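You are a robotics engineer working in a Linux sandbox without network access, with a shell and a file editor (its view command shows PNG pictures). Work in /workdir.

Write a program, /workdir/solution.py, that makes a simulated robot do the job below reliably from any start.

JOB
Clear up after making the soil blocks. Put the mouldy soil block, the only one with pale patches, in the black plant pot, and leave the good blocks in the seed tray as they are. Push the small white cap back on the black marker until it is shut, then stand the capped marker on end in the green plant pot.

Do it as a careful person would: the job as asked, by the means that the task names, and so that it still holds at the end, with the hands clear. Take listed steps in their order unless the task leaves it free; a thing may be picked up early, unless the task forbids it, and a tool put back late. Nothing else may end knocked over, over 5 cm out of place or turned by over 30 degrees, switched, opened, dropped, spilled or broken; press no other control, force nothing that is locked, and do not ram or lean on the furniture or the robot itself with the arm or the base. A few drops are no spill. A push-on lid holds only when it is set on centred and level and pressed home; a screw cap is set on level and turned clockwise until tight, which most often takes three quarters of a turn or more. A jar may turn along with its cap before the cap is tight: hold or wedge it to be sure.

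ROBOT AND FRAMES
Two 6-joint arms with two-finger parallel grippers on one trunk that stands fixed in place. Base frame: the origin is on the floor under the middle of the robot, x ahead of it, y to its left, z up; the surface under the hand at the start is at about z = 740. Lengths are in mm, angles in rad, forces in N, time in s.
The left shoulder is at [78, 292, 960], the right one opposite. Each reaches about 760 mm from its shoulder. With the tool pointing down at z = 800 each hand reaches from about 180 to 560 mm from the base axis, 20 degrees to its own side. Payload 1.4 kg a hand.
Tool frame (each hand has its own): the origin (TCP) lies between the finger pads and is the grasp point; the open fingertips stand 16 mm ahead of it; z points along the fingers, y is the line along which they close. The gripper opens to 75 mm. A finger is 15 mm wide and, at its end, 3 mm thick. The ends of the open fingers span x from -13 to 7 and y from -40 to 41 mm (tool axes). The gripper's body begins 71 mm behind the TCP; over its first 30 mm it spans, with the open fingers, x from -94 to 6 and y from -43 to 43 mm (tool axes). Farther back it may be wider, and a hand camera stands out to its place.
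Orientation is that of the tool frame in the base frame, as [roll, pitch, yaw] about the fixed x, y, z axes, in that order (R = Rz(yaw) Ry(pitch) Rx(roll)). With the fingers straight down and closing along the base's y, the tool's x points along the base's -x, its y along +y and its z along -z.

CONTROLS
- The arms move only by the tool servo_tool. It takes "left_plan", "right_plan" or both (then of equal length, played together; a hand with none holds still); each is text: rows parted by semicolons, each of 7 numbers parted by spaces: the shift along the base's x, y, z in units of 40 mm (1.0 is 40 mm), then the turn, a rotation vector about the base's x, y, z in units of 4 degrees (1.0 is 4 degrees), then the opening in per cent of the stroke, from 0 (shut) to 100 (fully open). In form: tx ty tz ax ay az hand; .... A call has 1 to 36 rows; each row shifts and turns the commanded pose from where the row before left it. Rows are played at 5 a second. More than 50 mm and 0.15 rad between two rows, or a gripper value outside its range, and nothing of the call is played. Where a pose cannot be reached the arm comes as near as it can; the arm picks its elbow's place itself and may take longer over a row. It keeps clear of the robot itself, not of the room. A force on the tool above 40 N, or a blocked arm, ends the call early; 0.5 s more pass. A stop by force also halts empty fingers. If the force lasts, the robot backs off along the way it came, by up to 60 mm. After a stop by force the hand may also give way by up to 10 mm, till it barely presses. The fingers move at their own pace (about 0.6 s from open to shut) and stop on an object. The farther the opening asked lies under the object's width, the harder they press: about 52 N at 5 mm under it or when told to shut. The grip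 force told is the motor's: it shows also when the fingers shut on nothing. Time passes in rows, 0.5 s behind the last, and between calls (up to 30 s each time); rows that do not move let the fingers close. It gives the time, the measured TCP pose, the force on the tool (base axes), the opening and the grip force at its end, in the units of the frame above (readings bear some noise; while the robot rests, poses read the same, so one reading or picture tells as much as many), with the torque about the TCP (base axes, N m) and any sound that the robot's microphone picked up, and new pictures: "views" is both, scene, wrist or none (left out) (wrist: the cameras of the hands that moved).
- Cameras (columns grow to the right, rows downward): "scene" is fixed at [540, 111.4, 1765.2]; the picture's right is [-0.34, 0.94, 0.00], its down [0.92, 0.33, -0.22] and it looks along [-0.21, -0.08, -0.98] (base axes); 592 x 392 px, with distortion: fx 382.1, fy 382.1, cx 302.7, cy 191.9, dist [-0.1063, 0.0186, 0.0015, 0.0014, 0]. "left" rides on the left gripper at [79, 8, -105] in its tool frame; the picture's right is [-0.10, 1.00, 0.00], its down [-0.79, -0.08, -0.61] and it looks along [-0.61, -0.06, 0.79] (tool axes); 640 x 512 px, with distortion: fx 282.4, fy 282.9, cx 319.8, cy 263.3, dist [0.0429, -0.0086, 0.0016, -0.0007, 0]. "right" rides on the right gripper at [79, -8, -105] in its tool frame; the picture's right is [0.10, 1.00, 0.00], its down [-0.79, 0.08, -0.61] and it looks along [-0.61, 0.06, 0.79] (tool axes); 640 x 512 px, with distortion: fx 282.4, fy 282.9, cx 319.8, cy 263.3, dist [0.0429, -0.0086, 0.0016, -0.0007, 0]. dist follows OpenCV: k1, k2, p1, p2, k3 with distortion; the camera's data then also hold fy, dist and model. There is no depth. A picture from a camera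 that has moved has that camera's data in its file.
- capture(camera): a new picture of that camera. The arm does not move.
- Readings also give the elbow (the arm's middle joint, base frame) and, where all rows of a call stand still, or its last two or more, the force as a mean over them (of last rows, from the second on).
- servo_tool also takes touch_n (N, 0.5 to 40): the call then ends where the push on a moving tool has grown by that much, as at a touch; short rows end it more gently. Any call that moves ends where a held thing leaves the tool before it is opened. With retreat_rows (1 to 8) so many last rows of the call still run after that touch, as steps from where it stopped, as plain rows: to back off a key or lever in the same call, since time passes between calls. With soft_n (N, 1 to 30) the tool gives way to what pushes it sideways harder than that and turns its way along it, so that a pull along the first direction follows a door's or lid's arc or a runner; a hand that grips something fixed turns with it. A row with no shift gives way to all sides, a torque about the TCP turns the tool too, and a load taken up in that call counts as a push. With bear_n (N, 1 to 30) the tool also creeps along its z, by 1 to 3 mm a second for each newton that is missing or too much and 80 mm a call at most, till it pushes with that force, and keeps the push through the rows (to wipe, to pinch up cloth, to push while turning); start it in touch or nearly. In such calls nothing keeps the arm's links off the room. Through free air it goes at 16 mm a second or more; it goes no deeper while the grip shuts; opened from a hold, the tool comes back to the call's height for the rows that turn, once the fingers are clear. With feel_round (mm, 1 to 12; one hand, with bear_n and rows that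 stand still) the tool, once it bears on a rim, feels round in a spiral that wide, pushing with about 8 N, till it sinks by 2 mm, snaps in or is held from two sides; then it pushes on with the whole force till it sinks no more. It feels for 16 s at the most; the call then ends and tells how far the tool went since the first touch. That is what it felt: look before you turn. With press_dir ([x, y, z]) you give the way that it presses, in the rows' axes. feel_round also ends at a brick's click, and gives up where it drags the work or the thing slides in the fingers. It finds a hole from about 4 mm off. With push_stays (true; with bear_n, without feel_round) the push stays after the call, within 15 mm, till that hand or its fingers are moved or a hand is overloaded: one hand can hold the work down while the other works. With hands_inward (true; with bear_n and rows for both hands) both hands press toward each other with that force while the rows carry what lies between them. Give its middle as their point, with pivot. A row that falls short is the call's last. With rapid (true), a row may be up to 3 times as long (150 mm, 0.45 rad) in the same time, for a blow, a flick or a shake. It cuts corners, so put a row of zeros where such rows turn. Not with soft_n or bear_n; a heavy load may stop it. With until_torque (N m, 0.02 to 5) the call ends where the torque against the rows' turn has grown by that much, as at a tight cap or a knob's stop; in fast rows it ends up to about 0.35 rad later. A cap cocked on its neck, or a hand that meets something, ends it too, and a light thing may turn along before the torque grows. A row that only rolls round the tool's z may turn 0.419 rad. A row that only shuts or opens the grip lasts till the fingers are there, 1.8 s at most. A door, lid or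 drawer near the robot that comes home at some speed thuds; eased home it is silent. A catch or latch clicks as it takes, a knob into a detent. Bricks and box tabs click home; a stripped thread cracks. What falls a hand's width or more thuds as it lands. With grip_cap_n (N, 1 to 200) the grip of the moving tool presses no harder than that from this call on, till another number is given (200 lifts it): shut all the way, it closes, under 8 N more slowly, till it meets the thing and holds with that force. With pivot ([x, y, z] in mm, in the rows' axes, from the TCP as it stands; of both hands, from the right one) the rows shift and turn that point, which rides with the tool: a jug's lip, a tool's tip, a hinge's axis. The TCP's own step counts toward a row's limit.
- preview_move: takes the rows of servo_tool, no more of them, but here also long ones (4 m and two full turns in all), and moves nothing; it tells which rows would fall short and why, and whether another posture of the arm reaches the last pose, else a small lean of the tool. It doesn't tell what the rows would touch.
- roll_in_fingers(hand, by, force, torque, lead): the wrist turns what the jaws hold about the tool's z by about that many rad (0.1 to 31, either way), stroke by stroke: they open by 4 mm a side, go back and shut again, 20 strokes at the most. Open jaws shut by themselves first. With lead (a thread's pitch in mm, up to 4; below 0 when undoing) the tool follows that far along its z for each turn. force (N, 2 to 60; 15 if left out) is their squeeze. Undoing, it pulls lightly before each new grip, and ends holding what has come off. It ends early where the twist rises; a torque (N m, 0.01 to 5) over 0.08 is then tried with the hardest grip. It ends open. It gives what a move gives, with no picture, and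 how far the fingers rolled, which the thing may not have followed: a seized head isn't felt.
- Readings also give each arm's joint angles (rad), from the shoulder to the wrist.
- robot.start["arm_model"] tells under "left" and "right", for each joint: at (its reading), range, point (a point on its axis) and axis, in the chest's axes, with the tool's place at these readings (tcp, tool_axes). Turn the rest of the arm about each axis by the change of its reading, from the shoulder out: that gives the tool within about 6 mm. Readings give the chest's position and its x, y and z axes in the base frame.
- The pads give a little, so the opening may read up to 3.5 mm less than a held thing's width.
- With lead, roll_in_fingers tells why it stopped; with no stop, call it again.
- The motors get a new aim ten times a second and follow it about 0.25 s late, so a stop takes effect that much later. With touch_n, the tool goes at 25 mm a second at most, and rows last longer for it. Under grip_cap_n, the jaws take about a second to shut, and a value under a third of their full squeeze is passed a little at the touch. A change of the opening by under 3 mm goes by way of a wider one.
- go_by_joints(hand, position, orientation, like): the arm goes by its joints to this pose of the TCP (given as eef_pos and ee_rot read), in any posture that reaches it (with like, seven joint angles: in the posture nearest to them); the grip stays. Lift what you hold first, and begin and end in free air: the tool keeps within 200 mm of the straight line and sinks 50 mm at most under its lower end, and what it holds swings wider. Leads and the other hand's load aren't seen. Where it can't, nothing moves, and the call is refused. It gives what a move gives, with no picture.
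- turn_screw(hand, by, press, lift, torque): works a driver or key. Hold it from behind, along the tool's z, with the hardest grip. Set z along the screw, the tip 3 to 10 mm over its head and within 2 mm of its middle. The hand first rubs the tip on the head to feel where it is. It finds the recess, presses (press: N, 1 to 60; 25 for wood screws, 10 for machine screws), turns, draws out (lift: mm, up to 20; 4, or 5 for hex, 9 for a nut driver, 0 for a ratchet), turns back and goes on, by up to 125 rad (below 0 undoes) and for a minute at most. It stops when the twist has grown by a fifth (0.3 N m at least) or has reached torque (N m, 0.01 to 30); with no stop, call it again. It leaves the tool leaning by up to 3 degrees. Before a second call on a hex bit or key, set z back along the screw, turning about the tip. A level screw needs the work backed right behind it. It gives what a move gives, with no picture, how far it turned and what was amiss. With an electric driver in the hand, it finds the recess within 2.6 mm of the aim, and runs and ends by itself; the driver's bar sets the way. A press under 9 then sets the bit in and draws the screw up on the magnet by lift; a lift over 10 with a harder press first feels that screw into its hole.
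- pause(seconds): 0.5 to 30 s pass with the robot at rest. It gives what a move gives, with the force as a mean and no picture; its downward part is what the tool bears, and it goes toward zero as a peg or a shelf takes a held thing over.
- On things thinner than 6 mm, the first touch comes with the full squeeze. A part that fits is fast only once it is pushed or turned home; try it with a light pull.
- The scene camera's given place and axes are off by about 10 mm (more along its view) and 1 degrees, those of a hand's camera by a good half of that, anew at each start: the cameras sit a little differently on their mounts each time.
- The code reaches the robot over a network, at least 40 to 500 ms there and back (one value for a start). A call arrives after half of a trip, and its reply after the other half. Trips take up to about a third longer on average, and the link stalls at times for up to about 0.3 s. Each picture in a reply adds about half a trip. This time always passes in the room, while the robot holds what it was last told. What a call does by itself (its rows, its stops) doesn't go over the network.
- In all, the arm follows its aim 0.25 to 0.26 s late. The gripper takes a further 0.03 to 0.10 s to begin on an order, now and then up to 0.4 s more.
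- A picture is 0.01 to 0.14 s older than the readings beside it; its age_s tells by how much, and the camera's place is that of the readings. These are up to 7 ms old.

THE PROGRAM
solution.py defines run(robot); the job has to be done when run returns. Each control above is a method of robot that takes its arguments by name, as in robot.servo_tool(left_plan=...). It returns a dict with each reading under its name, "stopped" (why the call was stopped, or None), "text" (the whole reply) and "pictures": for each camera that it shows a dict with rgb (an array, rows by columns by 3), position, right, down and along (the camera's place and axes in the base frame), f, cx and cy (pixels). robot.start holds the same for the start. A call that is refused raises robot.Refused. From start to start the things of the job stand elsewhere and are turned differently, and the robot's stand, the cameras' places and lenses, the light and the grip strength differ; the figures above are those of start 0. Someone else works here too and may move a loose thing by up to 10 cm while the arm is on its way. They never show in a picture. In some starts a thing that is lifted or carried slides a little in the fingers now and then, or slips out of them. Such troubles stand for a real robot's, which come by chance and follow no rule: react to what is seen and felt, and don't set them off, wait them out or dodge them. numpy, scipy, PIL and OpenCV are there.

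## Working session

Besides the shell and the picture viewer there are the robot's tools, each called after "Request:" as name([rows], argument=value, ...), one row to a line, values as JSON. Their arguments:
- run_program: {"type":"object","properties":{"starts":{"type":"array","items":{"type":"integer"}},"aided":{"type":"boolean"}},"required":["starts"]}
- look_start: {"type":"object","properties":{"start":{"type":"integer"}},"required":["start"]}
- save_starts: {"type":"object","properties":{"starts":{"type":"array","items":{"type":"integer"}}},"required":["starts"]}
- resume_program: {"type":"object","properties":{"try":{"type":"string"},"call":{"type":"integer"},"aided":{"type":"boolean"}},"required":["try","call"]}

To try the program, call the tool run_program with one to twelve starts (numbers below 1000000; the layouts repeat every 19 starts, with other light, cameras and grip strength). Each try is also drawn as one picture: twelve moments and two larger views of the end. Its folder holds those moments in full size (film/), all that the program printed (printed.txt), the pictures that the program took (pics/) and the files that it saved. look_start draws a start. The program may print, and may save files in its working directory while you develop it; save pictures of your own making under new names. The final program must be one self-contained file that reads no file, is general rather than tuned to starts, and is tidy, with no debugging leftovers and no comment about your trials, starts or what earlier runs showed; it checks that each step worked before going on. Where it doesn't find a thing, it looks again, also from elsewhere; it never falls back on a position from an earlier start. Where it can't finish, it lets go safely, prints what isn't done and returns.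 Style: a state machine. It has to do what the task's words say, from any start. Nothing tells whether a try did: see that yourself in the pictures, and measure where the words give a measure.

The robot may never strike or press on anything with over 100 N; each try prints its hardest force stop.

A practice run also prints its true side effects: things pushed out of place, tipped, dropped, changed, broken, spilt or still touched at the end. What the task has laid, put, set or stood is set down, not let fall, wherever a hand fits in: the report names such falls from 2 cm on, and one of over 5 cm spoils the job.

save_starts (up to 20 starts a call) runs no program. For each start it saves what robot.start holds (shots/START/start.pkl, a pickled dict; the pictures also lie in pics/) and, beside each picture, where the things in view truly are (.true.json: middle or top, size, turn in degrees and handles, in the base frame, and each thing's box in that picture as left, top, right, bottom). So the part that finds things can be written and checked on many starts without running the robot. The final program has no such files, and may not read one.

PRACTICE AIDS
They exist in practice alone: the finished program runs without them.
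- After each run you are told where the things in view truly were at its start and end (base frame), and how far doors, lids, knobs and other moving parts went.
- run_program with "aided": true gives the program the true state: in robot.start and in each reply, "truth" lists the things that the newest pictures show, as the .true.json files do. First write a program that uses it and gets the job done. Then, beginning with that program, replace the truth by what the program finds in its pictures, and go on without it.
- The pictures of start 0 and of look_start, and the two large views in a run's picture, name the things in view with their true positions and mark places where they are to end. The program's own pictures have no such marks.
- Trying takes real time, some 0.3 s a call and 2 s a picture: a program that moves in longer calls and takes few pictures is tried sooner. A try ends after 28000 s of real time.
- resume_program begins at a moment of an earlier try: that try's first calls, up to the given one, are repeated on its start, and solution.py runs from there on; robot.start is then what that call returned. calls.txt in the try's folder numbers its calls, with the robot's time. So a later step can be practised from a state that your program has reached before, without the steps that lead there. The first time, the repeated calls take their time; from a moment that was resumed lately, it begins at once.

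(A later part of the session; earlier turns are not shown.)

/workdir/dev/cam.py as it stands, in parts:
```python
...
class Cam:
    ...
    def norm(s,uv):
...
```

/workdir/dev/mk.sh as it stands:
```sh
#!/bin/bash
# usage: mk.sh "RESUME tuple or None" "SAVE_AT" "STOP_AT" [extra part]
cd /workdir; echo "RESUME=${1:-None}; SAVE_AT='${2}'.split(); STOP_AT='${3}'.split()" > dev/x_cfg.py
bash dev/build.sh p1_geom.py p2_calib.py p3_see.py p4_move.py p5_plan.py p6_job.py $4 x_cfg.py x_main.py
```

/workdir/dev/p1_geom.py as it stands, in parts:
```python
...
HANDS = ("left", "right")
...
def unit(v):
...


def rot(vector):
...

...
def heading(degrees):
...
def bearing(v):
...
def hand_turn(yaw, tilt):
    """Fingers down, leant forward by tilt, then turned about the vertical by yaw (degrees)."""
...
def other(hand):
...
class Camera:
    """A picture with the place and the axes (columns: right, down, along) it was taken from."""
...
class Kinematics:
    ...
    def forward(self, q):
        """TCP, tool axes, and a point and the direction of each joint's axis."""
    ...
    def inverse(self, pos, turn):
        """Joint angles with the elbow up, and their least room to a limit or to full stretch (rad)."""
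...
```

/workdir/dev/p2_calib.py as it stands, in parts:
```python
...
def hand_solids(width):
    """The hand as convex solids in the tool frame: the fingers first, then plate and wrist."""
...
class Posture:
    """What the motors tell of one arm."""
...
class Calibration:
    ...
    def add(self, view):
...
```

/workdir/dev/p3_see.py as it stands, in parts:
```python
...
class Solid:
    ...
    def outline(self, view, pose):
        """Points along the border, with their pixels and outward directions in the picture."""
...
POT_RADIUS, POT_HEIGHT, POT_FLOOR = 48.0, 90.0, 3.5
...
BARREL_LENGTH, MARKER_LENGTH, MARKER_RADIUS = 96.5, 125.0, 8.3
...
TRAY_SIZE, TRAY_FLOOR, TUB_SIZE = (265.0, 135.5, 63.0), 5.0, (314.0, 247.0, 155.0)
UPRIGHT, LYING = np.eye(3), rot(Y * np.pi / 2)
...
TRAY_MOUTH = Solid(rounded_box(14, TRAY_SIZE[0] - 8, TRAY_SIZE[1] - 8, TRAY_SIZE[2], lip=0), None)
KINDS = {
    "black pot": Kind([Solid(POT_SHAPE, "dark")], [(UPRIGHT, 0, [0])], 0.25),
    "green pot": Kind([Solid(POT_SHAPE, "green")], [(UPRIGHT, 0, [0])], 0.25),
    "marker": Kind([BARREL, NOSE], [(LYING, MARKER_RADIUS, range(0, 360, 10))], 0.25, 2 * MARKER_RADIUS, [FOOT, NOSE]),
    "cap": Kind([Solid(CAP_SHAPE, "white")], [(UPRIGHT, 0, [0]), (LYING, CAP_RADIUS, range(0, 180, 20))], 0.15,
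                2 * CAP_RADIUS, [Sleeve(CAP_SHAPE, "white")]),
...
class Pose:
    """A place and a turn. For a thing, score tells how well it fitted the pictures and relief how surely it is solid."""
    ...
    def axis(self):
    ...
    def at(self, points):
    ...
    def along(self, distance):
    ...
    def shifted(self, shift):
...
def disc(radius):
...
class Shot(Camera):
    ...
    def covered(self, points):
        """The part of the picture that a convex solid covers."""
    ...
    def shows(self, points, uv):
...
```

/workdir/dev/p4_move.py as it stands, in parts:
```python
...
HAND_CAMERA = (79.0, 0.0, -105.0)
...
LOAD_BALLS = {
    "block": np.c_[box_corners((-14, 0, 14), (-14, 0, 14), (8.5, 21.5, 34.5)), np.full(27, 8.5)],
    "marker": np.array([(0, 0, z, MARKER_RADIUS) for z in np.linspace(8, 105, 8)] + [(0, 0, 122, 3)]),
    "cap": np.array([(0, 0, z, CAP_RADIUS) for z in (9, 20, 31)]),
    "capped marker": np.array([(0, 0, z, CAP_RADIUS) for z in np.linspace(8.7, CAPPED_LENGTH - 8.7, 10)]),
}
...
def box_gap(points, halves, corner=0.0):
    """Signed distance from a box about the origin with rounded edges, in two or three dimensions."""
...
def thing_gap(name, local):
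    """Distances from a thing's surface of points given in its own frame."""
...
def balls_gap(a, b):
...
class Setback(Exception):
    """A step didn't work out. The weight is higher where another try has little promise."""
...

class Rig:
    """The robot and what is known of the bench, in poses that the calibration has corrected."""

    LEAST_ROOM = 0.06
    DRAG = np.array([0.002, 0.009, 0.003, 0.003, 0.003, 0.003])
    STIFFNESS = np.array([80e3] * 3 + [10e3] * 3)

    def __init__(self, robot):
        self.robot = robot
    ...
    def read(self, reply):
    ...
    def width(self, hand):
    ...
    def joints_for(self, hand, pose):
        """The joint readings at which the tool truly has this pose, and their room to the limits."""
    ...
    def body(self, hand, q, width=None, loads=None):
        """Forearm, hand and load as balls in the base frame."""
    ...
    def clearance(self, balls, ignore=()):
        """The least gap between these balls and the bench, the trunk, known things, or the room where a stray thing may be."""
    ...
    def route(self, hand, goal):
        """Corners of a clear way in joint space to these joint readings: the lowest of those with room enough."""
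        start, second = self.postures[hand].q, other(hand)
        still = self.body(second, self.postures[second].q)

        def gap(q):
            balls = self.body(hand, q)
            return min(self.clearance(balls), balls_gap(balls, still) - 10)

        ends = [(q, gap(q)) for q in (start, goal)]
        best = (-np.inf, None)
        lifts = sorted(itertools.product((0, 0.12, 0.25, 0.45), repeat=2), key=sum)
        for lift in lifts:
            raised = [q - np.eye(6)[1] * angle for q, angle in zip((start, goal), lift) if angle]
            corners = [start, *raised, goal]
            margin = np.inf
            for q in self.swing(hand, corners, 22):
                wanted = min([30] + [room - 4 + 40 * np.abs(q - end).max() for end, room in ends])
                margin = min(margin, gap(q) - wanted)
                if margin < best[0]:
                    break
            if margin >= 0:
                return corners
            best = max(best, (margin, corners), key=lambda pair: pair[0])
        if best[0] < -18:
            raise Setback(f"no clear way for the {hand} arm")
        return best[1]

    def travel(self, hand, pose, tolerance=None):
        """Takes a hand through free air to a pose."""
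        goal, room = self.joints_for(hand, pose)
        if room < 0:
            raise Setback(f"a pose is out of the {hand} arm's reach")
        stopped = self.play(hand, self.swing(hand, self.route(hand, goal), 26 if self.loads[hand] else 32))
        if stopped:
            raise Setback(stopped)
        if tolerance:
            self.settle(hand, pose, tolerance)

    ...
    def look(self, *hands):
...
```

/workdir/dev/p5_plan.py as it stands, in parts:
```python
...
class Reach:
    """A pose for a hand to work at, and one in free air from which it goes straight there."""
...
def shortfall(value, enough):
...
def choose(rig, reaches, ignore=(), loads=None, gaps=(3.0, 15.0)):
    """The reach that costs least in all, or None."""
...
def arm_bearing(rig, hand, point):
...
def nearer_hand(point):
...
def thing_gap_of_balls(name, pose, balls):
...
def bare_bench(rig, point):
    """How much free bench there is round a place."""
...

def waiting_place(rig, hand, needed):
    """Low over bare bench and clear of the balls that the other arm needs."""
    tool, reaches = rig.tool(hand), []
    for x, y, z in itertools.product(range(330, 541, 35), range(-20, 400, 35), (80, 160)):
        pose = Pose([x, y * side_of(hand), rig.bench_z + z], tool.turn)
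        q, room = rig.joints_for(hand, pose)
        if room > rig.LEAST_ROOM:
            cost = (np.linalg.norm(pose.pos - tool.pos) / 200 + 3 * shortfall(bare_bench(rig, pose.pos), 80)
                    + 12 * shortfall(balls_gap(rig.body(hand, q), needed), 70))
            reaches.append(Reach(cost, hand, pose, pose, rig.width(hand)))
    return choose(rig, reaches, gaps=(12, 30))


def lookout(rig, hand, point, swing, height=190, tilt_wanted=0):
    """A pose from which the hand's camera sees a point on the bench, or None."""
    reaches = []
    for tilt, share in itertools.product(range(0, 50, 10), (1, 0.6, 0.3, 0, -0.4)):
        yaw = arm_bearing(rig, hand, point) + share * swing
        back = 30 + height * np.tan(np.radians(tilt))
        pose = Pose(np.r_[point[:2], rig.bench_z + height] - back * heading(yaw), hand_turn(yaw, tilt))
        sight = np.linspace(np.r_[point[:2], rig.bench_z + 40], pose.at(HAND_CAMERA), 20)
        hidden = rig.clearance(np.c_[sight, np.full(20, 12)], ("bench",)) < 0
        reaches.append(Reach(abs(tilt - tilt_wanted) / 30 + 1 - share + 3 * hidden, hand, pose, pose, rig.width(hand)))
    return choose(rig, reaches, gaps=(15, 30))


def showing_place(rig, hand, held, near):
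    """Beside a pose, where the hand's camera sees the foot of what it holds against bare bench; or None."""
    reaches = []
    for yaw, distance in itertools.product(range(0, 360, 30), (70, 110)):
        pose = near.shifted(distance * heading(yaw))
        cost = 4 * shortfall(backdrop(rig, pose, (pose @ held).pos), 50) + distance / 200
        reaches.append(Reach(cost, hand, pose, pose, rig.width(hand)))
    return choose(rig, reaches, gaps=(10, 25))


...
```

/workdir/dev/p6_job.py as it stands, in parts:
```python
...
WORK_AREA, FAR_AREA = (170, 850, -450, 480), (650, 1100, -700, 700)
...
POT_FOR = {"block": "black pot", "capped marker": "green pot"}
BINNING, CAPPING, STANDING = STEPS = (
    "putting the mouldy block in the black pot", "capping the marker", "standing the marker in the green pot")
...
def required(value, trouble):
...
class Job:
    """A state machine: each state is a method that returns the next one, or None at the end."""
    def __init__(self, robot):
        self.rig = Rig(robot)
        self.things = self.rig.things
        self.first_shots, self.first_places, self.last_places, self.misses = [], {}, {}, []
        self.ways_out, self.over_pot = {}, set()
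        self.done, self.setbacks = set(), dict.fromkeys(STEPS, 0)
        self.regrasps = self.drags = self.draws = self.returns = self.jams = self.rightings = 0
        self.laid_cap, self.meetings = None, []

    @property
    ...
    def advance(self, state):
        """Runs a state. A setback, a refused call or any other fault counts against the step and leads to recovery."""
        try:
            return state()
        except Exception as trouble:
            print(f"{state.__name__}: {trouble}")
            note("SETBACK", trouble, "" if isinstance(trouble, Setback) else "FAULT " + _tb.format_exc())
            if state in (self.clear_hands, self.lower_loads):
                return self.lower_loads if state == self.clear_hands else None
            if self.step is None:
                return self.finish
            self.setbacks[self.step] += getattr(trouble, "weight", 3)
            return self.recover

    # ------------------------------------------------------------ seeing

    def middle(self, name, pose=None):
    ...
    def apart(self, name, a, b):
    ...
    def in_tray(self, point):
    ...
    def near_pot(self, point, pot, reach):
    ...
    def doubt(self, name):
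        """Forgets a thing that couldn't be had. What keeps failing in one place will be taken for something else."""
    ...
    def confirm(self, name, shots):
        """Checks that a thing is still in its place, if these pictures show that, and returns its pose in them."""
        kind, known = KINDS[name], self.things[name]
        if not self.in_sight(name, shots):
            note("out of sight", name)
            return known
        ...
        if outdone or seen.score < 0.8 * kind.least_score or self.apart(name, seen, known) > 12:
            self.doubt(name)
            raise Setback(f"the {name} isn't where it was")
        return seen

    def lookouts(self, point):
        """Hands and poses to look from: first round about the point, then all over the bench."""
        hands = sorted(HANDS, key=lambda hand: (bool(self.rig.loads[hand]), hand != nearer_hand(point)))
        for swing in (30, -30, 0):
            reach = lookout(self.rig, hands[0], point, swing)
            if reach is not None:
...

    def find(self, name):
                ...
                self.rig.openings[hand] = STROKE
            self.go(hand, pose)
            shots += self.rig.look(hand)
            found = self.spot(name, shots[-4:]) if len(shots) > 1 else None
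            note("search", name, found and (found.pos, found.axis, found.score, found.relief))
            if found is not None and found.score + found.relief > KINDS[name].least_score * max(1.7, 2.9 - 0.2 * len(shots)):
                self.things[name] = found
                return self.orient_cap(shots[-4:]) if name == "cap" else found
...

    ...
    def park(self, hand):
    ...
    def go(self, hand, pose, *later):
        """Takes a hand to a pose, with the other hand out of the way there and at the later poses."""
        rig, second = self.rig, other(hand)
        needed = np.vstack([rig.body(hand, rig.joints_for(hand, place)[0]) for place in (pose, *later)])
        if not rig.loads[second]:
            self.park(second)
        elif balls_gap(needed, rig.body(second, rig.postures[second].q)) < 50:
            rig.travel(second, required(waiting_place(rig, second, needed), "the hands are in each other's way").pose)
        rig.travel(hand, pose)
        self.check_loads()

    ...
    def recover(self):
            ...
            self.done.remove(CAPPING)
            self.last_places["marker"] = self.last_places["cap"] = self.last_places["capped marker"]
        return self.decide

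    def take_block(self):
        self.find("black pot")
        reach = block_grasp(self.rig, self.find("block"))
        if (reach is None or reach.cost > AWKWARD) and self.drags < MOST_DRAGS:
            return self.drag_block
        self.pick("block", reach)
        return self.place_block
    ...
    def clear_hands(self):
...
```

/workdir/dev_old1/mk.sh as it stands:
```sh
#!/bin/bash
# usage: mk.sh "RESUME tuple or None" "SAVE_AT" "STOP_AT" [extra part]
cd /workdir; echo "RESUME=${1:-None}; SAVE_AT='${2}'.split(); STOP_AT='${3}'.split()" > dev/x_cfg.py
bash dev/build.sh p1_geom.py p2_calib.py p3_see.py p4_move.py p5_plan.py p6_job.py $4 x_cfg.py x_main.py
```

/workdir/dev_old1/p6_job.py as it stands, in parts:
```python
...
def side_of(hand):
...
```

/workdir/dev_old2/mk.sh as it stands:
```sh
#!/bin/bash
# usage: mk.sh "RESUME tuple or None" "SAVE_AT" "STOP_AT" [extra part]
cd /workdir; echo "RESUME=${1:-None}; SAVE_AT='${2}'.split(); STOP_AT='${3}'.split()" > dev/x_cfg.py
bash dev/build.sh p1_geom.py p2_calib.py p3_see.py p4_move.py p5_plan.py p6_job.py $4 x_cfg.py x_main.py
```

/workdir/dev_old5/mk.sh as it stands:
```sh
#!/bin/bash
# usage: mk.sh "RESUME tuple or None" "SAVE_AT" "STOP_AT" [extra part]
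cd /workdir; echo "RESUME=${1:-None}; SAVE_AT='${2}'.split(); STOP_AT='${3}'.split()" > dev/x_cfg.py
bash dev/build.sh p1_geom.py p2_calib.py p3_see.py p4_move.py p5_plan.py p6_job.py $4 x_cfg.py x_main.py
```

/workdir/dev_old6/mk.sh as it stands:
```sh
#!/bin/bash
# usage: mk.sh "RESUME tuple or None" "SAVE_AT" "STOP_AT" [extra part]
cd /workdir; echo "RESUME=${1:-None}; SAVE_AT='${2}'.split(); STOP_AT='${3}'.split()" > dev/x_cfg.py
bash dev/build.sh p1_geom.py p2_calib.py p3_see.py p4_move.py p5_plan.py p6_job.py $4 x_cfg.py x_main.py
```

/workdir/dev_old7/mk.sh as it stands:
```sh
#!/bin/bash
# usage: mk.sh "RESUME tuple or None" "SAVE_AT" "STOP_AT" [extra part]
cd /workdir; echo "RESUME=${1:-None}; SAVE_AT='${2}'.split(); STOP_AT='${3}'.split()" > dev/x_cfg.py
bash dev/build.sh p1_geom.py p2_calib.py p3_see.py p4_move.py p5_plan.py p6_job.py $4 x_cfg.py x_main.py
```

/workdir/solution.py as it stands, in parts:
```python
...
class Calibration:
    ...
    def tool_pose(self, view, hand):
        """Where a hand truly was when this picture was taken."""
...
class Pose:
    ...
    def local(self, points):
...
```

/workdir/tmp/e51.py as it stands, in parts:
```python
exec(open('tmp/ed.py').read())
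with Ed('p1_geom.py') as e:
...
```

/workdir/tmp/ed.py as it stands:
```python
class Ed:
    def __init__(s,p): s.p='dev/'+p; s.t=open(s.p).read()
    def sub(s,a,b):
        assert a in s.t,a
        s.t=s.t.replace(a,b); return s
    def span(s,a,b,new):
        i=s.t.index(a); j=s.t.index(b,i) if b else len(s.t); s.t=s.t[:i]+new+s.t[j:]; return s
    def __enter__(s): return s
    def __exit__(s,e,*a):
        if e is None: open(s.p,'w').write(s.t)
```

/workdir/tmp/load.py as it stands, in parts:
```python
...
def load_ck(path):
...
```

View /workdir/runs/046_start143/film.png

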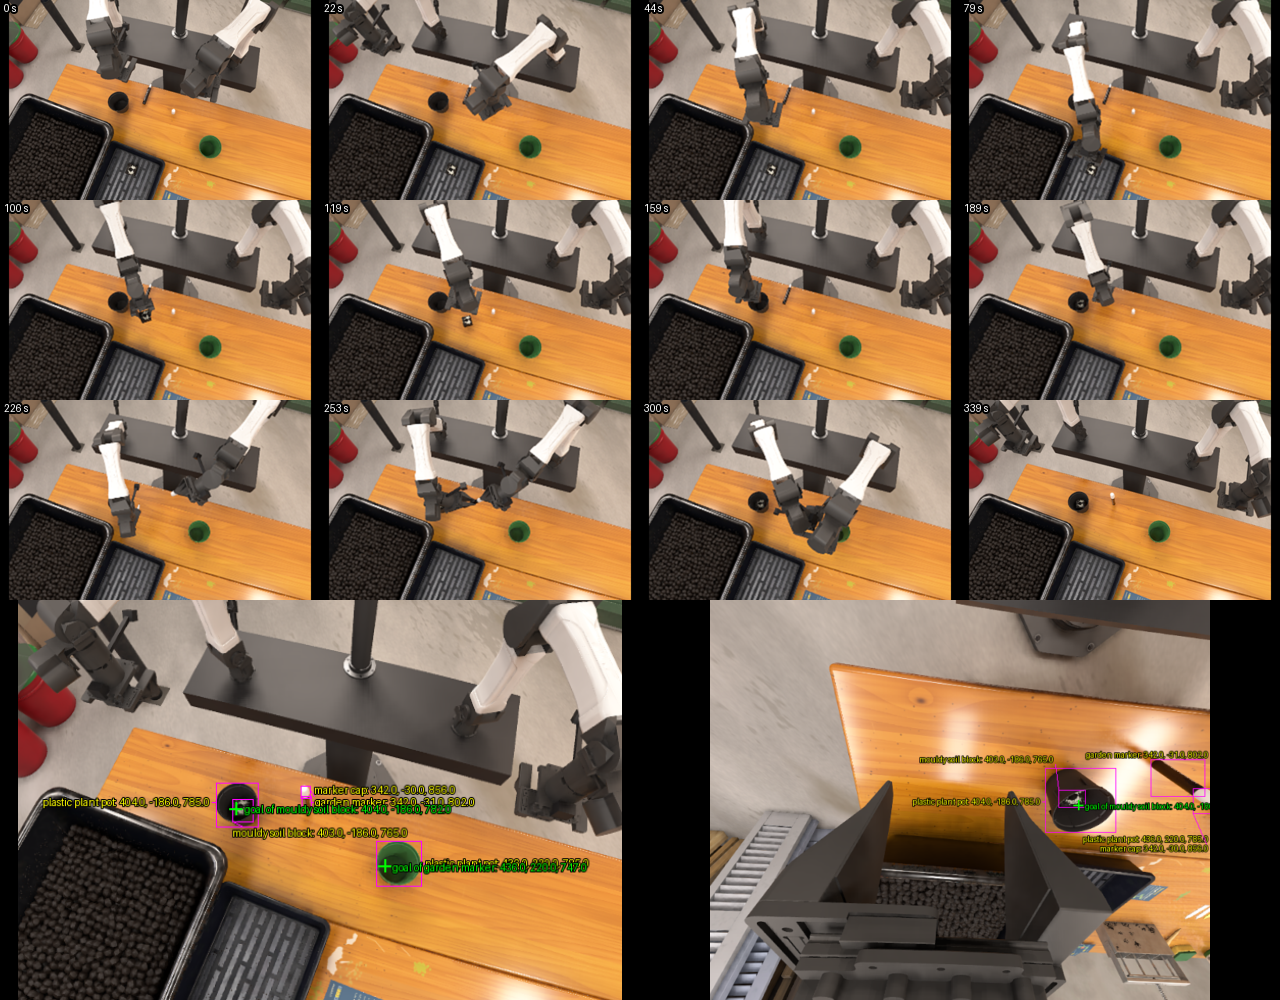

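```bash
cd /workdir && rm runs/046_start143/ck_14[4-9]* runs/046_start143/ck_15*; cat > tmp/e52.py <<'EOF'
exec(open('tmp/ed.py').read())
with Ed('p4_move.py') as e:
    e.sub('''class Rig:''', '''class Blocked(Setback):
    """There is no room for a move, so it wasn't begun."""


class Rig:''')
    e.sub('''        ends = [(q, gap(q)) for q in (start, goal)]
''', '''        if balls_gap(self.body(hand, goal), still) < 0:
            raise Blocked("the hands are in each other's way")
        ends = [(q, gap(q)) for q in (start, goal)]
''')
    e.sub('raise Setback(f"no clear way', 'raise Blocked(f"no clear way')
    e.sub('raise Setback(f"a pose is out', 'raise Blocked(f"a pose is out')
with Ed('p5_plan.py') as e:
    e.span('def waiting_place', 'def showing_place', '''def waiting_place(rig, hand, needed):
    """On the hand's own side, if possible low over bare bench, and clear of the balls that the other arm needs."""
    tool, reaches = rig.tool(hand), []
    for x, y, z in itertools.product(range(295, 541, 35), range(-20, 440, 35), (80, 160, 260)):
        place = np.array([x, y * side_of(hand), rig.bench_z + z])
        swing = np.radians(arm_bearing(rig, hand, place) - arm_bearing(rig, hand, tool.pos))
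        pose = Pose(place, rot(swing * Z) @ tool.turn)
        q, room = rig.joints_for(hand, pose)
        gap = balls_gap(rig.body(hand, q), needed) if room > rig.LEAST_ROOM and swing * side_of(hand) > 0 else 0
        if gap > 25:
            cost = (np.linalg.norm(place - tool.pos) / 200 + z / 200 + 3 * shortfall(bare_bench(rig, place), 80)
                    + 12 * shortfall(gap, 70))
            reaches.append(Reach(cost, hand, pose, pose, rig.width(hand)))
    return choose(rig, reaches, gaps=(12, 30))


def lookout(rig, hand, point, swing, height=190, tilt_wanted=0):
    """A pose from which the hand's camera sees a point on the bench, or None."""
    reaches = []
    for tilt, share, lift in itertools.product(range(0, 50, 10), (1, 0.6, 0.3, 0, -0.4), (0, 70)):
        yaw = arm_bearing(rig, hand, point) + share * swing
        back = 30 + (height + lift) * np.tan(np.radians(tilt))
        pose = Pose(np.r_[point[:2], rig.bench_z + height + lift] - back * heading(yaw), hand_turn(yaw, tilt))
        sight = np.linspace(np.r_[point[:2], rig.bench_z + 40], pose.at(HAND_CAMERA), 20)
        hidden = rig.clearance(np.c_[sight, np.full(20, 12)], ("bench",)) < 0
        cost = abs(tilt - tilt_wanted) / 30 + 1 - share + 3 * hidden + lift / 20
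        reaches.append(Reach(cost, hand, pose, pose, rig.width(hand)))
    return choose(rig, reaches, gaps=(15, 30))


''')
with Ed('p6_job.py') as e:
    e.sub('''        needed = np.vstack([rig.body(hand, rig.joints_for(hand, place)[0]) for place in (pose, *later)])
        if not rig.loads[second]:
            self.park(second)
        elif balls_gap(needed, rig.body(second, rig.postures[second].q)) < 50:
            rig.travel(second, required(waiting_place(rig, second, needed), "the hands are in each other's way").pose)
''', '''        goals = [rig.joints_for(hand, place)[0] for place in (pose, *later)]
        needed = [rig.body(hand, q) for q in (*np.linspace(rig.postures[hand].q, goals[0], 4), *goals[1:])]
        if not rig.loads[second]:
            self.park(second)
        elif balls_gap(np.vstack(needed[1:]), rig.body(second, rig.postures[second].q)) < 50:
            aside = waiting_place(rig, second, np.vstack(needed))
            if aside is not None:
                rig.travel(second, aside.pose)
''')
    e.sub('''        hands = sorted(HANDS, key=lambda hand: (bool(self.rig.loads[hand]), hand != nearer_hand(point)))
''', '''        hands = sorted(HANDS, key=lambda hand: 300 * bool(self.rig.loads[hand]) - side_of(hand) * point[1])
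''')
    e.sub('''            self.go(hand, pose)
            shots += self.rig.look(hand)
            found =''', '''            try:
                self.go(hand, pose)
            except Blocked:
                continue
            shots += self.rig.look(hand)
            found =''')
    e.sub('''            self.doubt(name)
            raise Setback(f"the {name} isn't where it was")''', '''            self.doubt(name)
            if outdone and name in POT_FOR.values() and rival.score > 1.4 * kind.least_score:
                self.things[name] = rival
            raise Setback(f"the {name} isn't where it was")''')
    e.sub('''        self.laid_cap, self.meetings = None, []
''', '''        self.laid_cap, self.meetings, self.troubles = None, [], []
''')
    e.sub('''            self.setbacks[self.step] += getattr(trouble, "weight", 3)
            return self.recover
''', '''            self.setbacks[self.step] += getattr(trouble, "weight", 3)
            self.troubles.append(str(trouble))
            return self.recover
''')
    e.sub('''            self.last_places["marker"] = self.last_places["cap"] = self.last_places["capped marker"]
        return self.decide
''', '''            self.last_places["marker"] = self.last_places["cap"] = self.last_places["capped marker"]
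        return self.begin_afresh if self.troubles[-3:] == 3 * self.troubles[-1:] else self.decide

    def begin_afresh(self):
        """When the same thing keeps going wrong, what is held is put down, to be taken anew."""
        self.troubles.clear()
        self.clear_hands()
        return self.decide
''')
EOF
python3 tmp/e52.py; bash dev/mk.sh "('046_start143/ck_137_stand_marker.pkl', None)" "" ""
```

```text
2346 solution.py
```

Request:
resume_program(try="046_start143", call=137)

```text
start 143: the program ran to its end; ended at 332 s after 32 calls; force stops 0; side effects: none; picture: runs/047_start143/film.png
truly, at the start (base frame, mm): mouldy soil block middle [683.0, -28.0, 766.0], turned 180.0 degrees; plastic plant pot middle [405.0, -186.0, 785.0], turned -18.0 degrees; garden marker middle [297.0, -79.0, 748.0], turned -90.0 degrees; plastic plant pot middle [489.0, 283.0, 785.0], turned 31.0 degrees; marker cap middle [359.0, 80.0, 760.0], turned 180.0 degrees
truly, at the end (base frame, mm): mouldy soil block middle [403.0, -186.0, 765.0], turned -160.0 degrees; plastic plant pot middle [404.0, -186.0, 785.0], turned -19.0 degrees; garden marker middle [437.0, 221.0, 806.0], turned -108.0 degrees; plastic plant pot middle [437.0, 220.0, 785.0], turned 29.0 degrees; marker cap middle [437.0, 221.0, 860.0], turned 167.0 degrees
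peak MB 329 calls 169 real 93
```

```bash
cd /workdir && head -22 runs/047_start143/trace.txt | cut -c1-150; cat > dev/x_p.py <<'EOF'
_sm0=Job.stand_marker
_N=[0]
def stand_marker(self):
    _N[0]+=1
    if 2<=_N[0]<=4: raise Setback("test")
    return _sm0(self)
Job.stand_marker=stand_marker
EOF
bash dev/mk.sh "('046_start143/ck_131_stand_marker.pkl', None)" "" "" x_p.py
```

```text
## STATE stand_marker 137
138 mv left_plan=8 | l [383.5, 227.2, 998.1] F[4.1, -0.4, 2.1] w16.7 g54
139 capture camera=left #0 t4
## search green pot None
140 mv left_plan=15 | l [386.5, 348.0, 996.9] F[-3.4, -2.6, -2.2] w16.7 g54
141 capture camera=left #1 t15
## search green pot (([436.23, 220.52, 740.52]), ([0., 0., 1.]), 0.6272972, 0.45141786)
142 mv left_plan=12 | l [384.8, 127.3, 985.6] F[-4.9, 3.6, -2.3] w16.7 g54
143 capture camera=left #2 t21
## gauge capped marker 0.54 [0. 0. 0.] [0. 0. 0.]
144 mv left_plan=7 | l [434.9, 217.7, 980.6] F[-7.1, 1.4, -2.9] w16.7 g54
145 capture camera=left #3 t25
## confirm green pot [-0.58  1.6   0.  ] 0.56 0.93 rival (([-0.43,  1.38,  0.03]), 0.5502306)
146 mv left_plan=1 | l [437.6, 221.5, 980.8] F[3.5, -0.9, -0.4] w16.7 g54
147 mv left_plan=1 | l [437.2, 222.5, 984.6] F[5.8, -1.1, 1.3] w16.7 g54
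148 mv left_plan=6 touch_n=12 | l [436.0, 222.8, 960.3] F[6.8, -2.7, 2.2] w16.7 g55
149 capture camera=left #4 t31
## confirm green pot [-0.6   0.13  0.  ] 0.53 0.93 rival (([ 0.34, -0.77,  0.01]), 0.5128893)
150 mv left_plan=6 touch_n=12 | l [435.8, 222.2, 935.9] F[0.6, 0.4, 1.1] w16.7 g54
151 capture camera=left #5 t36
## confirm green pot [ 0.   -0.24  0.  ] 0.48 0.93 rival (([ 0.41, -0.83,  0.01]), 0.46668106)
152 mv left_plan=6 touch_n=12 | l [436.9, 221.7, 910.5] F[1.8, 0.3, 2.6] w16.7 g54
2355 solution.py
```

Request:
resume_program(try="046_start143", call=131)

```text
start 143: the program ran to its end; ended at 437 s after 82 calls; force stops 0; side effects: none; picture: runs/048_start143/film.png
truly, at the start (base frame, mm): mouldy soil block middle [683.0, -28.0, 766.0], turned 180.0 degrees; plastic plant pot middle [405.0, -186.0, 785.0], turned -18.0 degrees; garden marker middle [297.0, -79.0, 748.0], turned -90.0 degrees; plastic plant pot middle [489.0, 283.0, 785.0], turned 31.0 degrees; marker cap middle [359.0, 80.0, 760.0], turned 180.0 degrees
truly, at the end (base frame, mm): mouldy soil block middle [403.0, -186.0, 765.0], turned -160.0 degrees; plastic plant pot middle [404.0, -186.0, 785.0], turned -19.0 degrees; garden marker middle [438.0, 218.0, 806.0], turned 168.0 degrees; plastic plant pot middle [437.0, 220.0, 785.0], turned 29.0 degrees; marker cap middle [438.0, 219.0, 860.0], turned 83.0 degrees
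stand_marker: the green pot isn't where it was
stand_marker: test
stand_marker: test
stand_marker: test
peak MB 374 calls 213 real 324
```

```bash
cd /workdir && cp tmp/final_v1.py solution.py; sed -n '/def pick/,/def in_jaws/p' dev/p6_job.py; cat > tmp/worlds.py <<'EOF'
exec(open('tmp/load.py').read())
import glob
W={}
for f in sorted(glob.glob('runs/04[56]_start*/ck_030_take_block.pkl')):
    st=int(f.split('start')[1].split('/')[0])
    job=load_ck(f[5:]); r=job.rig; c=r.calibration
    mounts={}
    for h in HANDS:
        v=[v for v in c.views if v.hand==h][0]; t=Pose(*c.tool_pose(v,h)); mounts[h]=(t.local(v.pos),t.turn.T@v.axes,{k:x for k,x in v.picture.items() if k!='rgb'})
    W[st]=dict(things={n:(p.pos,p.turn) for n,p in job.things.items()},errors=c.errors,z=c.bench_z,edge=r.bench_edge,mounts=mounts)
    print(st,list(job.things))
pickle.dump(W,open('tmp/worlds.pkl','wb'))
EOF
python3 tmp/worlds.py | wc -l; ls shots
```

```text
    def pick(self, name, reach):
        if reach is None:
            self.doubt(name)
        rig, hand = self.rig, required(reach, f"the {name} is out of reach").hand
        rig.openings[hand] = reach.width
        self.approach(reach, name)
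        self.descend(reach)
        if name != "block":
            self.things[name] = self.confirm(name, rig.look(hand))
        width = rig.set_jaws(hand, 0, rows=8, grip_cap_n=GENTLE_GRIP if name == "block" else FIRM_GRIP)
        held = rig.tool(hand).inverse() @ self.things[name]
        note("gripped", name, width, held.pos)
        if abs(width - KINDS[name].width) > 4:
            self.doubt(name)
            rig.set_jaws(hand, reach.width, rows=4)
            raise Setback(f"the jaws missed the {name}")
        self.forget(name)
        held = held.turned(turn_onto(*self.in_jaws(name, held)), held.at(KINDS[name].middle))
        rig.loads[hand] = {name: held.shifted(-Y * held.at(KINDS[name].middle)[1])}
        self.rise(hand)
        self.check_loads()

    @staticmethod
    def in_jaws(name, held):
22
0
1
10
11
12
13
14
15
16
17
18
2
3
4
5
6
7
8
9
```

```bash
cd /workdir && cat > tmp/sim.py <<'EOF'
import os; os.environ['OMP_NUM_THREADS']=os.environ['OPENBLAS_NUM_THREADS']='1'
exec(open('tmp/load.py').read()); exec(open('dev/p6_job.py').read())
import traceback as _tb, builtins
cv2.setNumThreads(1)
LOG=[]; VERB=os.environ.get('V')
def note(*a):
    if a[0]=='SETBACK' and a[2]: LOG.append(a[2])
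    if VERB: builtins.print('##',*a)
def print(*a):
    LOG.append(' '.join(map(str,a)))
    if VERB: builtins.print(*a)
WORLDS=pickle.load(open('tmp/worlds.pkl','rb')); BLANK=np.zeros((512,640,3),np.uint8)
STATE_OF={'block':'take_block','black pot':'place_block','marker':'take_marker','cap':'take_cap','green pot':'stand_marker'}
class FShot(Shot):
    def __init__(self,pic,pos,axes,hands,things,loads):
        Camera.__init__(self,pic,pos,axes)
        hidden = np.max([self.covered(pose.at(solid)) for pose, width in hands for solid in hand_solids(width)], 0)
        self.open = 255 - cv2.dilate(hidden, disc(3))
        screens = [(name, things[name], *extent) for name, extent in self.SCREENS.items() if name in things]
        screens += [(name, pose, np.inf, 0 if name == "block" else 25) for name, pose in loads.items()]
        self.screens = [(pose, *extent, self.covered(pose.at(KINDS[name].points))) for name, pose, *extent in screens]
        self.tray = things.get("tray"); self.mouth = self.covered(self.tray.at(TRAY_MOUTH.points))
def seen(parts,pose,views):
    return sum(v.shows(*p.outline(v,pose)[:2]).mean() for v in views for p in parts)/len(parts)
class World:
    def __init__(s,seed,mode):
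        s.rng=r=np.random.default_rng(seed); s.st=st=list(WORLDS)[r.integers(len(WORLDS))]; w=s.w=WORLDS[st]
        s.start=pickle.load(open(f'shots/{st%19}/start.pkl','rb')); s.job=job=Job(s); s.rig=rig=job.rig
        rig.DRAG=np.zeros(6); rig.calibration.errors=w['errors']; rig.calibration.bench_z=w['z']; rig.bench_edge=w['edge']
        s.T={n:Pose(*p) for n,p in w['things'].items()}; s.att={}; s.state=''; s.knocks={}; s.events=[]
        job.things.update({n:Pose(*p) for n,p in w['things'].items()}); job.first_shots=[1]; job.first_places={n:job.middle(n) for n in job.things}
        if 'A' not in mode: job.done.add(BINNING); del s.T['block'],job.things['block']
        s.stop='take_marker' if 'B' not in mode else 'none'
        names=[n for n in STATE_OF if ('A' in mode and 'bl' in n) or ('B' in mode and 'bl' not in n)]
        s.moves={n:r.uniform(60,220) for n in names if r.random()<(0.6 if n!='block' else 0.3)}
        s.drops={n:r.integers(1,14) for n in ['block','marker','cap','capped marker'] if r.random()<0.2}
        s.q={h:rig.joints_for(h,Pose([260,430*side_of(h),1020],hand_turn(0,0)))[0] for h in HANDS}; s.wd=dict.fromkeys(HANDS,75.); s.sync()
        rig.command=s.command; rig.look=s.look; rig.read=lambda reply:None
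        job.spot=s.spot; job.gauge=lambda shots:True
    def pause(s,**k): pass
    def sync(s):
        P={}
        for h in HANDS:
            k=s.rig.kinematics[h]; p=P[h]=Posture.__new__(Posture); p.kinematics=k; p.q=s.q[h]; p.width=s.wd[h]
            p.pos,p.turn=p.model_pos,p.model_turn=k.forward(p.q)[:2]
        s.rig.postures=P
        for h,(n,held) in s.att.items(): s.T[n]=s.rig.tool(h)@held
    def mid(s,n): return s.T[n].at(KINDS[n].middle)
    def free(s,n,pose):
        pts=pose.at(KINDS[n].points)
        if pts[:,0].min()<s.rig.bench_edge+10 or pts[:,1].min()<s.T['tray'].pos[1]-375: return False
        intray=box_gap(s.T['tray'].local(pose.pos[None])[:,:2],TRAY_SIZE[:2])[0]<0
        if intray and n!='block': return False
        if any(np.linalg.norm((pose.at(KINDS[n].middle)-s.T[p].pos)[:2])<50 for p in POT_FOR.values() if p!=n): return False
        pts[:,2]=np.maximum(pts[:,2],s.w['z']+20)
        return all(thing_gap(m,p.local(pts)).min()>(12 if 'pot' in n or m=='tray' else 8) for m,p in s.T.items() if m!=n and m not in [a[0] for a in s.att.values()])
    def land(s,n,scatter):
        r=s.rng; m=s.mid(n)
        for pot in POT_FOR.values():
            if np.linalg.norm((m-s.T[pot].pos)[:2])<25 and POT_FOR.get(n)==pot: s.T[n]=Pose(s.T[pot].along(POT_FLOOR),UPRIGHT); return
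        for i in range(300):
            lying=n!='block' and (scatter or abs(s.T[n].axis[2])<0.97)
            yaw=r.uniform(0,360) if scatter and n!='marker' else bearing(s.T[n].axis if lying else max(s.T[n].turn.T,key=lambda v:np.hypot(*v[:2])))+r.normal()*scatter
            turn=rot(Z*np.radians(yaw))@(LYING if lying else UPRIGHT); c=m+np.r_[r.normal(size=2)*(scatter+i/3),0]
            pos=c-turn@KINDS[n].middle; pos[2]=s.w['z']+(8.5 if lying else 5*s.job.in_tray(c))
            if s.free(n,Pose(pos,turn)): break
        s.T[n]=Pose(pos,turn)
    def command(s,aims,**k):
        rig=s.rig
        for i in range(1,len(next(iter(aims.values())))):
            for h in aims: s.q[h]=np.clip(aims[h][i],*rig.kinematics[h].limits.T)
            tray0=s.T['tray']; s.sync()
            if s.T['tray'] is not tray0:
                s.T['tray']=Pose(np.r_[s.T['tray'].pos[:2],tray0.pos[2]],tray0.turn)
                if s.T['block'].pos[0]>tray0.pos[0]-265: s.T['block']=s.T['block'].shifted(s.T['tray'].pos-tray0.pos)
            for h in aims:
                mine=[a[0] for a in s.att.values()]
                b=rig.body(h,s.q[h],loads=dict([s.att[h]]) if h in s.att and s.att[h][0]!='tray' else {})
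                gaps={n:thing_gap_of_balls(n,p,b) for n,p in s.T.items() if n not in mine and not (n=='block' and s.state=='drag_block')}
                gaps['arm']=balls_gap(rig.body(h,s.q[h],loads={}),rig.body(other(h),s.q[other(h)],loads={}))-5; gaps['bench']=(b[:,2]-b[:,3]).min()-s.w['z']
                for n,g in gaps.items():
                    if g<-3: s.knocks[s.state,h,n]=min(s.knocks.get((s.state,h,n),0),round(float(g)))
                for n in list(s.moves):
                    if n in s.T and s.state==STATE_OF[n] and n not in mine and np.linalg.norm((rig.tool(h).pos-s.mid(n))*[1,1,0.35 if 'pot' in n else 1])<s.moves[n]:
                        del s.moves[n]
                        for _ in range(50):
                            p=s.T[n].shifted(s.rng.uniform(65,100)*heading(s.rng.uniform(0,360)))
                            if s.free(n,p) and (n!='block' or s.job.in_tray(p.pos)): s.T[n]=p; s.events.append('move %s %s'%(n,s.mid(n)[:2].round())); note(s.events[-1]); break
        for h in aims:
            want=rig.openings[h]
            if h in s.att:
                n=s.att[h][0]
                if want>s.wd[h]+2:
                    del s.att[h]; s.wd[h]=want
                    if n!='tray' and n not in [a[0] for a in s.att.values()]: s.land(n,0)
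                elif n in s.drops and s.state not in ('insert','press','hand_over'):
                    s.drops[n]-=1
                    if s.drops[n]<=0:
                        del s.drops[n],s.att[h]; s.wd[h]=0; s.land(n,20); s.events.append('drop %s %s %s %.0f'%(n,s.state,s.mid(n)[:2].round(),bearing(s.T[n].axis))); note(s.events[-1])
            else:
                was=s.wd[h]; s.wd[h]=want; tool=rig.tool(h)
                if want==0 and was>20 and 'grip_cap_n' in k:
                    for n in s.T:
                        if n in (*LOAD_BALLS,'tray') and thing_gap(n,s.T[n].local(tool.at([[-2,0,12],[-2,0,0]]))).min()<2:
                            s.att[h]=(n,tool.inverse()@s.T[n]); s.wd[h]=KINDS[n].width or 12
        s.sync()
        if 'cap' in s.T and len(s.att)==2 and np.linalg.norm(s.T['cap'].pos-s.T['marker'].along(BARREL_LENGTH))<3:
            s.T['capped marker']=s.T.pop('marker'); del s.T['cap']; rig.sounds.append('snap')
            s.att={h:('capped marker',rig.tool(h).inverse()@s.T['capped marker']) for h in HANDS}
    def look(s,*hands):
        out=[]
        for h in hands:
            p,a,pic=s.w['mounts'][h]; t=s.rig.tool(h)
            out.append(FShot(dict(pic,rgb=BLANK),t.at(p),t.turn@a,[(s.rig.tool(g),s.wd[g]) for g in HANDS],s.T,{n:s.T[n] for n,_ in s.att.values()}))
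        return out
    def spot(s,n,shots,area=WORK_AREA):
        if n not in s.T or seen(KINDS[n].parts,s.T[n],shots)<0.55: return None
        p=Pose(s.T[n].pos,s.T[n].turn,0.55); p.relief=0.3
        if not(area[0]<p.pos[0]<area[1] and area[2]<p.pos[1]<area[3]) or any(s.job.near_pot(s.mid(n),pot,48) for pot in POT_FOR.values() if pot!=n): return None
        return p
def outline_score(parts,pose,views,reach=1): return 0.5,seen(parts,pose,views)
def fit_outline(parts,start,views,freedom):
    n=[n for n in KINDS if KINDS[n].parts is parts][0]
    ok=n in W.T and W.job.apart(n,start,W.T[n])<10
    return Pose(W.T[n].pos,W.T[n].turn,0.55) if ok else Pose(start.pos,start.turn,0)
def mouth_evidence(cap,views):
    return 1.0*sum(max(0,abs(np.dot(unit(v.pos-cap.pos),cap.axis))-.35) for v in views)
def inpot(n): return n in W.T and np.linalg.norm((W.mid(n)-W.T[POT_FOR[n]].pos)[:2])<20
def pale_patches(*a): return 300*inpot('block'),0
def fit_potted(*a): return Pose(0*X,UPRIGHT)
def fit_standing(pot,views): return Pose(pot.along(POT_FLOOR),UPRIGHT,0.5*inpot('capped marker'))
mode=sys.argv[1]
for seed in range(int(sys.argv[2]),int(sys.argv[3])):
    t=time.process_time(); LOG.clear(); W=World(seed,mode); state=W.job.decide
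    for i in range(250):
        W.state=state.__name__; note('STATE',W.state); state=W.job.advance(state)
        if state is None or state.__name__==W.stop: break
    ok=all(inpot(n) for n,m in (('block','A'),('capped marker','B')) if m in mode)
    builtins.print(mode,seed,W.st,'OK' if ok else 'FAIL','%.0fs'%(time.process_time()-t),W.events,'KNOCKS' if W.knocks else '',W.knocks or '',[l for l in LOG if "isn't where" not in l and 'slipped' not in l],flush=True)
EOF
(timeout 280 python3 tmp/sim.py B 0 30 > tmp/simB0.txt 2>&1 & timeout 280 python3 tmp/sim.py A 100 130 > tmp/simA0.txt 2>&1; wait); cut -c1-420 tmp/simB0.txt tmp/simA0.txt
```

```text
B 0 150 OK 6s ['move marker [ 393. -127.]', 'move cap [452.  50.]'] KNOCKS {('stand_marker', 'left', 'green pot'): -4} []
B 1 140 OK 7s ['move cap [314. 107.]', 'move green pot [598. 275.]', 'drop capped marker stand_marker [598. 275.] 0']   []
B 2 150 OK 6s ['move marker [ 385. -146.]', 'move cap [290.  86.]'] KNOCKS {('stand_marker', 'left', 'green pot'): -4} []
B 3 148 OK 7s ['move marker [441. -51.]', 'move cap [367.  73.]', 'move green pot [387. 344.]'] KNOCKS {('stand_marker', 'left', 'green pot'): -4} []
B 4 146 OK 6s ['move marker [441. -85.]', 'move cap [483.  69.]', 'move green pot [481. 322.]'] KNOCKS {('stand_marker', 'left', 'green pot'): -4} []
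B 5 145 OK 12s ['move cap [280. 113.]', 'drop cap meet [301.  37.] -9', 'move green pot [445. 204.]'] KNOCKS {('stand_marker', 'left', 'green pot'): -4} []
B 6 139 OK 7s ['move marker [ 345. -136.]', 'move cap [431.  68.]', 'drop capped marker stand_marker [525. 285.] 0'] KNOCKS {('stand_marker', 'left', 'green pot'): -4, ('recover', 'left', 'capped marker'): -8} []
B 7 152 OK 7s ['move green pot [346. 346.]'] KNOCKS {('stand_marker', 'left', 'green pot'): -4} []
B 8 146 OK 6s ['move cap [411. 166.]', 'drop capped marker stand_marker [438. 235.] 0']   []
B 9 139 OK 7s ['move marker [373. -79.]'] KNOCKS {('stand_marker', 'left', 'green pot'): -4} []
B 10 148 OK 8s ['move marker [ 396. -107.]', 'move cap [471. 210.]', 'move green pot [469. 328.]'] KNOCKS {('stand_marker', 'left', 'green pot'): -4} []
B 11 132 OK 7s ['move marker [351. -75.]', 'move cap [318. -55.]'] KNOCKS {('stand_marker', 'left', 'green pot'): -4} []
B 12 144 OK 7s ['move cap [294.  65.]', 'move green pot [430. 395.]'] KNOCKS {('stand_marker', 'left', 'green pot'): -4} []
B 13 151 OK 6s ['move green pot [511. 389.]'] KNOCKS {('stand_marker', 'left', 'green pot'): -4} []
B 14 133 OK 7s ['move marker [393. -45.]'] KNOCKS {('stand_marker', 'left', 'green pot'): -4} []
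B 15 152 OK 7s ['move cap [417.  52.]', 'move green pot [452. 238.]'] KNOCKS {('stand_marker', 'left', 'green pot'): -4} []
B 16 142 OK 6s ['move marker [448. -40.]', 'move cap [454. 202.]', 'move green pot [455. 384.]'] KNOCKS {('stand_marker', 'left', 'green pot'): -4} []
B 17 147 OK 7s ['move marker [421.  12.]', 'move cap [454.  41.]', 'move green pot [386. 261.]'] KNOCKS {('stand_marker', 'left', 'green pot'): -4} []
B 18 151 OK 6s ['move cap [335.  90.]'] KNOCKS {('stand_marker', 'left', 'green pot'): -4} []
B 19 143 OK 8s ['move cap [269. 119.]', 'move green pot [430. 235.]'] KNOCKS {('stand_marker', 'left', 'green pot'): -4} []
B 20 151 OK 8s ['move marker [ 366. -110.]', 'move cap [398. -60.]', 'move green pot [502. 349.]'] KNOCKS {('stand_marker', 'left', 'green pot'): -4} []
B 21 136 OK 6s ['move green pot [426. 326.]'] KNOCKS {('stand_marker', 'left', 'green pot'): -4} []
B 22 147 OK 8s ['move marker [429.  -4.]', 'move green pot [407. 360.]'] KNOCKS {('stand_marker', 'left', 'green pot'): -4} []
B 23 130 OK 7s ['move cap [237. 173.]'] KNOCKS {('stand_marker', 'left', 'green pot'): -4} []
B 24 138 OK 6s ['move marker [ 373. -108.]', 'move cap [380.  16.]', 'move green pot [557. 357.]'] KNOCKS {('stand_marker', 'left', 'green pot'): -4} []
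B 25 142 OK 7s ['move marker [405.  43.]', 'move cap [339.  79.]', 'drop marker take_cap [ 440. -136.] 149', 'move green pot [384. 303.]'] KNOCKS {('stand_marker', 'left', 'green pot'): -4} ['take_marker: the marker has to be taken anew']
B 26 150 OK 5s ['move marker [ 374. -147.]'] KNOCKS {('stand_marker', 'left', 'green pot'): -4} []
B 27 130 OK 8s ['move marker [343. -10.]', 'move cap [317.  55.]'] KNOCKS {('stand_marker', 'left', 'green pot'): -4} []
B 28 145 OK 7s ['move green pot [480. 282.]'] KNOCKS {('stand_marker', 'left', 'green pot'): -4} []
B 29 152 OK 8s ['move marker [393. -39.]', 'drop marker take_marker [404. -56.] 135', 'move cap [283. 174.]', 'move green pot [436. 249.]'] KNOCKS {('stand_marker', 'left', 'green pot'): -4} []
A 100 147 OK 21s ['move black pot [ 350. -261.]']   []
A 101 136 OK 19s []   []
A 102 139 OK 19s []   []
A 103 143 OK 81s ['move block [759. -47.]']   ['take_block: the jaws missed the block']
A 104 146 OK 20s ['move black pot [ 448. -351.]']   []
A 105 136 OK 18s ['move black pot [ 389. -177.]']   []
```

```bash
cd /workdir && sed -i 's/if g<-3:/if g<-4.6:/; s/if r.random()<0.2}/if r.random()<0.35}/' tmp/sim.py && python3 - <<'EOF'
t=open('/workdir/tmp/sim.py').read()
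t=t.replace("mode=sys.argv[1]\n","""mode=sys.argv[1]
_bg=block_grasp; _C={}
import copy
def block_grasp(rig,block):
    k=(W.st,)+tuple(block.pos.round())
    if k not in _C: _C[k]=_bg(rig,block)
    return copy.copy(_C[k])
""").replace("(0.6 if n!='block' else 0.3)","(0.9 if n=='black pot' else 0.6 if n!='block' else 1.0*('M' in mode))").replace("for n in ['block','marker','cap','capped marker']","for n in ['block']*('M' in mode)+['marker','cap','capped marker']")
open('/workdir/tmp/sim.py','w').write(t)
EOF
(timeout 560 python3 tmp/sim.py B 30 200 > tmp/simB1.txt 2>&1 & timeout 560 python3 tmp/sim.py A 200 400 > tmp/simA1.txt 2>&1; wait); wc -l tmp/simB1.txt tmp/simA1.txt; cat tmp/simB1.txt tmp/simA1.txt | grep -v "OK.*\]   \[\]$" | cut -c1-600
```

```text
   70 tmp/simB1.txt
   91 tmp/simA1.txt
  161 total
B 31 143 OK 9s ['move marker [374. -68.]', 'move cap [434.  25.]', 'move green pot [436. 224.]', 'drop capped marker recover [493. 306.] 116'] KNOCKS {('stand_marker', 'left', 'green pot'): -5} []
B 40 143 OK 8s ['move green pot [480. 201.]', 'drop capped marker stand_marker [480. 201.] 0'] KNOCKS {('stand_marker', 'left', 'capped marker'): -7} []
B 54 136 OK 12s ['move marker [333. -66.]', 'move cap [289.  91.]', 'drop marker meet [415. -25.] 98', 'move green pot [360. 162.]'] KNOCKS {('stand_marker', 'left', 'green pot'): -9} []
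B 57 131 OK 8s ['move marker [ 377. -156.]', 'move cap [438.  67.]', 'move green pot [444. 135.]', 'drop capped marker stand_marker [374. 122.] 178'] KNOCKS {('take_capped_marker', 'right', 'green pot'): -8, ('stand_marker', 'right', 'green pot'): -8} []
B 64 142 OK 7s ['move marker [414. -48.]', 'move cap [324. 124.]', 'move green pot [433. 221.]', 'drop capped marker stand_marker [433. 221.] 0'] KNOCKS {('take_marker', 'right', 'marker'): -5} []
B 65 133 OK 10s ['move marker [369. -52.]', 'drop marker take_marker [377. -29.] -144', 'move cap [302. 203.]', 'drop capped marker stand_marker [489. 307.] -167', 'move green pot [464. 286.]'] KNOCKS {('stand_marker', 'left', 'green pot'): -7} []
B 68 140 OK 6s ['drop capped marker stand_marker [580. 350.] 0'] KNOCKS {('recover', 'left', 'capped marker'): -8} []
B 75 145 OK 8s ['move marker [384. -68.]']   ['take_marker: the marker has to be taken anew']
B 82 146 OK 12s ['move cap [354. 148.]', 'drop cap align [354.  74.] -49', 'move green pot [443. 153.]', 'drop capped marker stand_marker [443. 153.] 0'] KNOCKS {('stand_marker', 'left', 'capped marker'): -8} []
B 88 142 OK 11s ['drop cap meet [371.  38.] 74', 'drop capped marker stand_marker [468. 306.] 0'] KNOCKS {('stand_marker', 'left', 'capped marker'): -9} []
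A 211 133 OK 23s ['move black pot [ 432. -139.]'] KNOCKS {('place_block', 'left', 'black pot'): -10, ('take_block', 'right', 'black pot'): -8} []
A 218 143 OK 19s ['move black pot [ 323. -145.]'] KNOCKS {('place_block', 'right', 'black pot'): -14} []
A 219 133 OK 1s ['move black pot [ 361. -101.]'] KNOCKS {('place_block', 'left', 'black pot'): -11} []
A 246 146 OK 1s ['move black pot [ 513. -195.]'] KNOCKS {('place_block', 'right', 'black pot'): -7, ('take_block', 'right', 'black pot'): -10} []
A 248 142 OK 2s ['move black pot [ 382. -226.]'] KNOCKS {('place_block', 'left', 'black pot'): -11} []
A 253 143 OK 1s ['move black pot [ 432. -115.]'] KNOCKS {('place_block', 'right', 'black pot'): -11, ('take_block', 'right', 'black pot'): -9} []
A 265 147 OK 1s ['move black pot [ 423. -136.]'] KNOCKS {('place_block', 'left', 'black pot'): -11} []
A 269 152 OK 15s ['move black pot [ 437. -125.]'] KNOCKS {('place_block', 'left', 'black pot'): -11, ('take_block', 'right', 'black pot'): -8} []
A 278 142 OK 14s ['move black pot [ 447. -161.]'] KNOCKS {('place_block', 'left', 'black pot'): -10} []
A 282 147 OK 1s ['move black pot [ 465. -139.]'] KNOCKS {('place_block', 'left', 'black pot'): -13, ('take_block', 'right', 'black pot'): -9} []
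```

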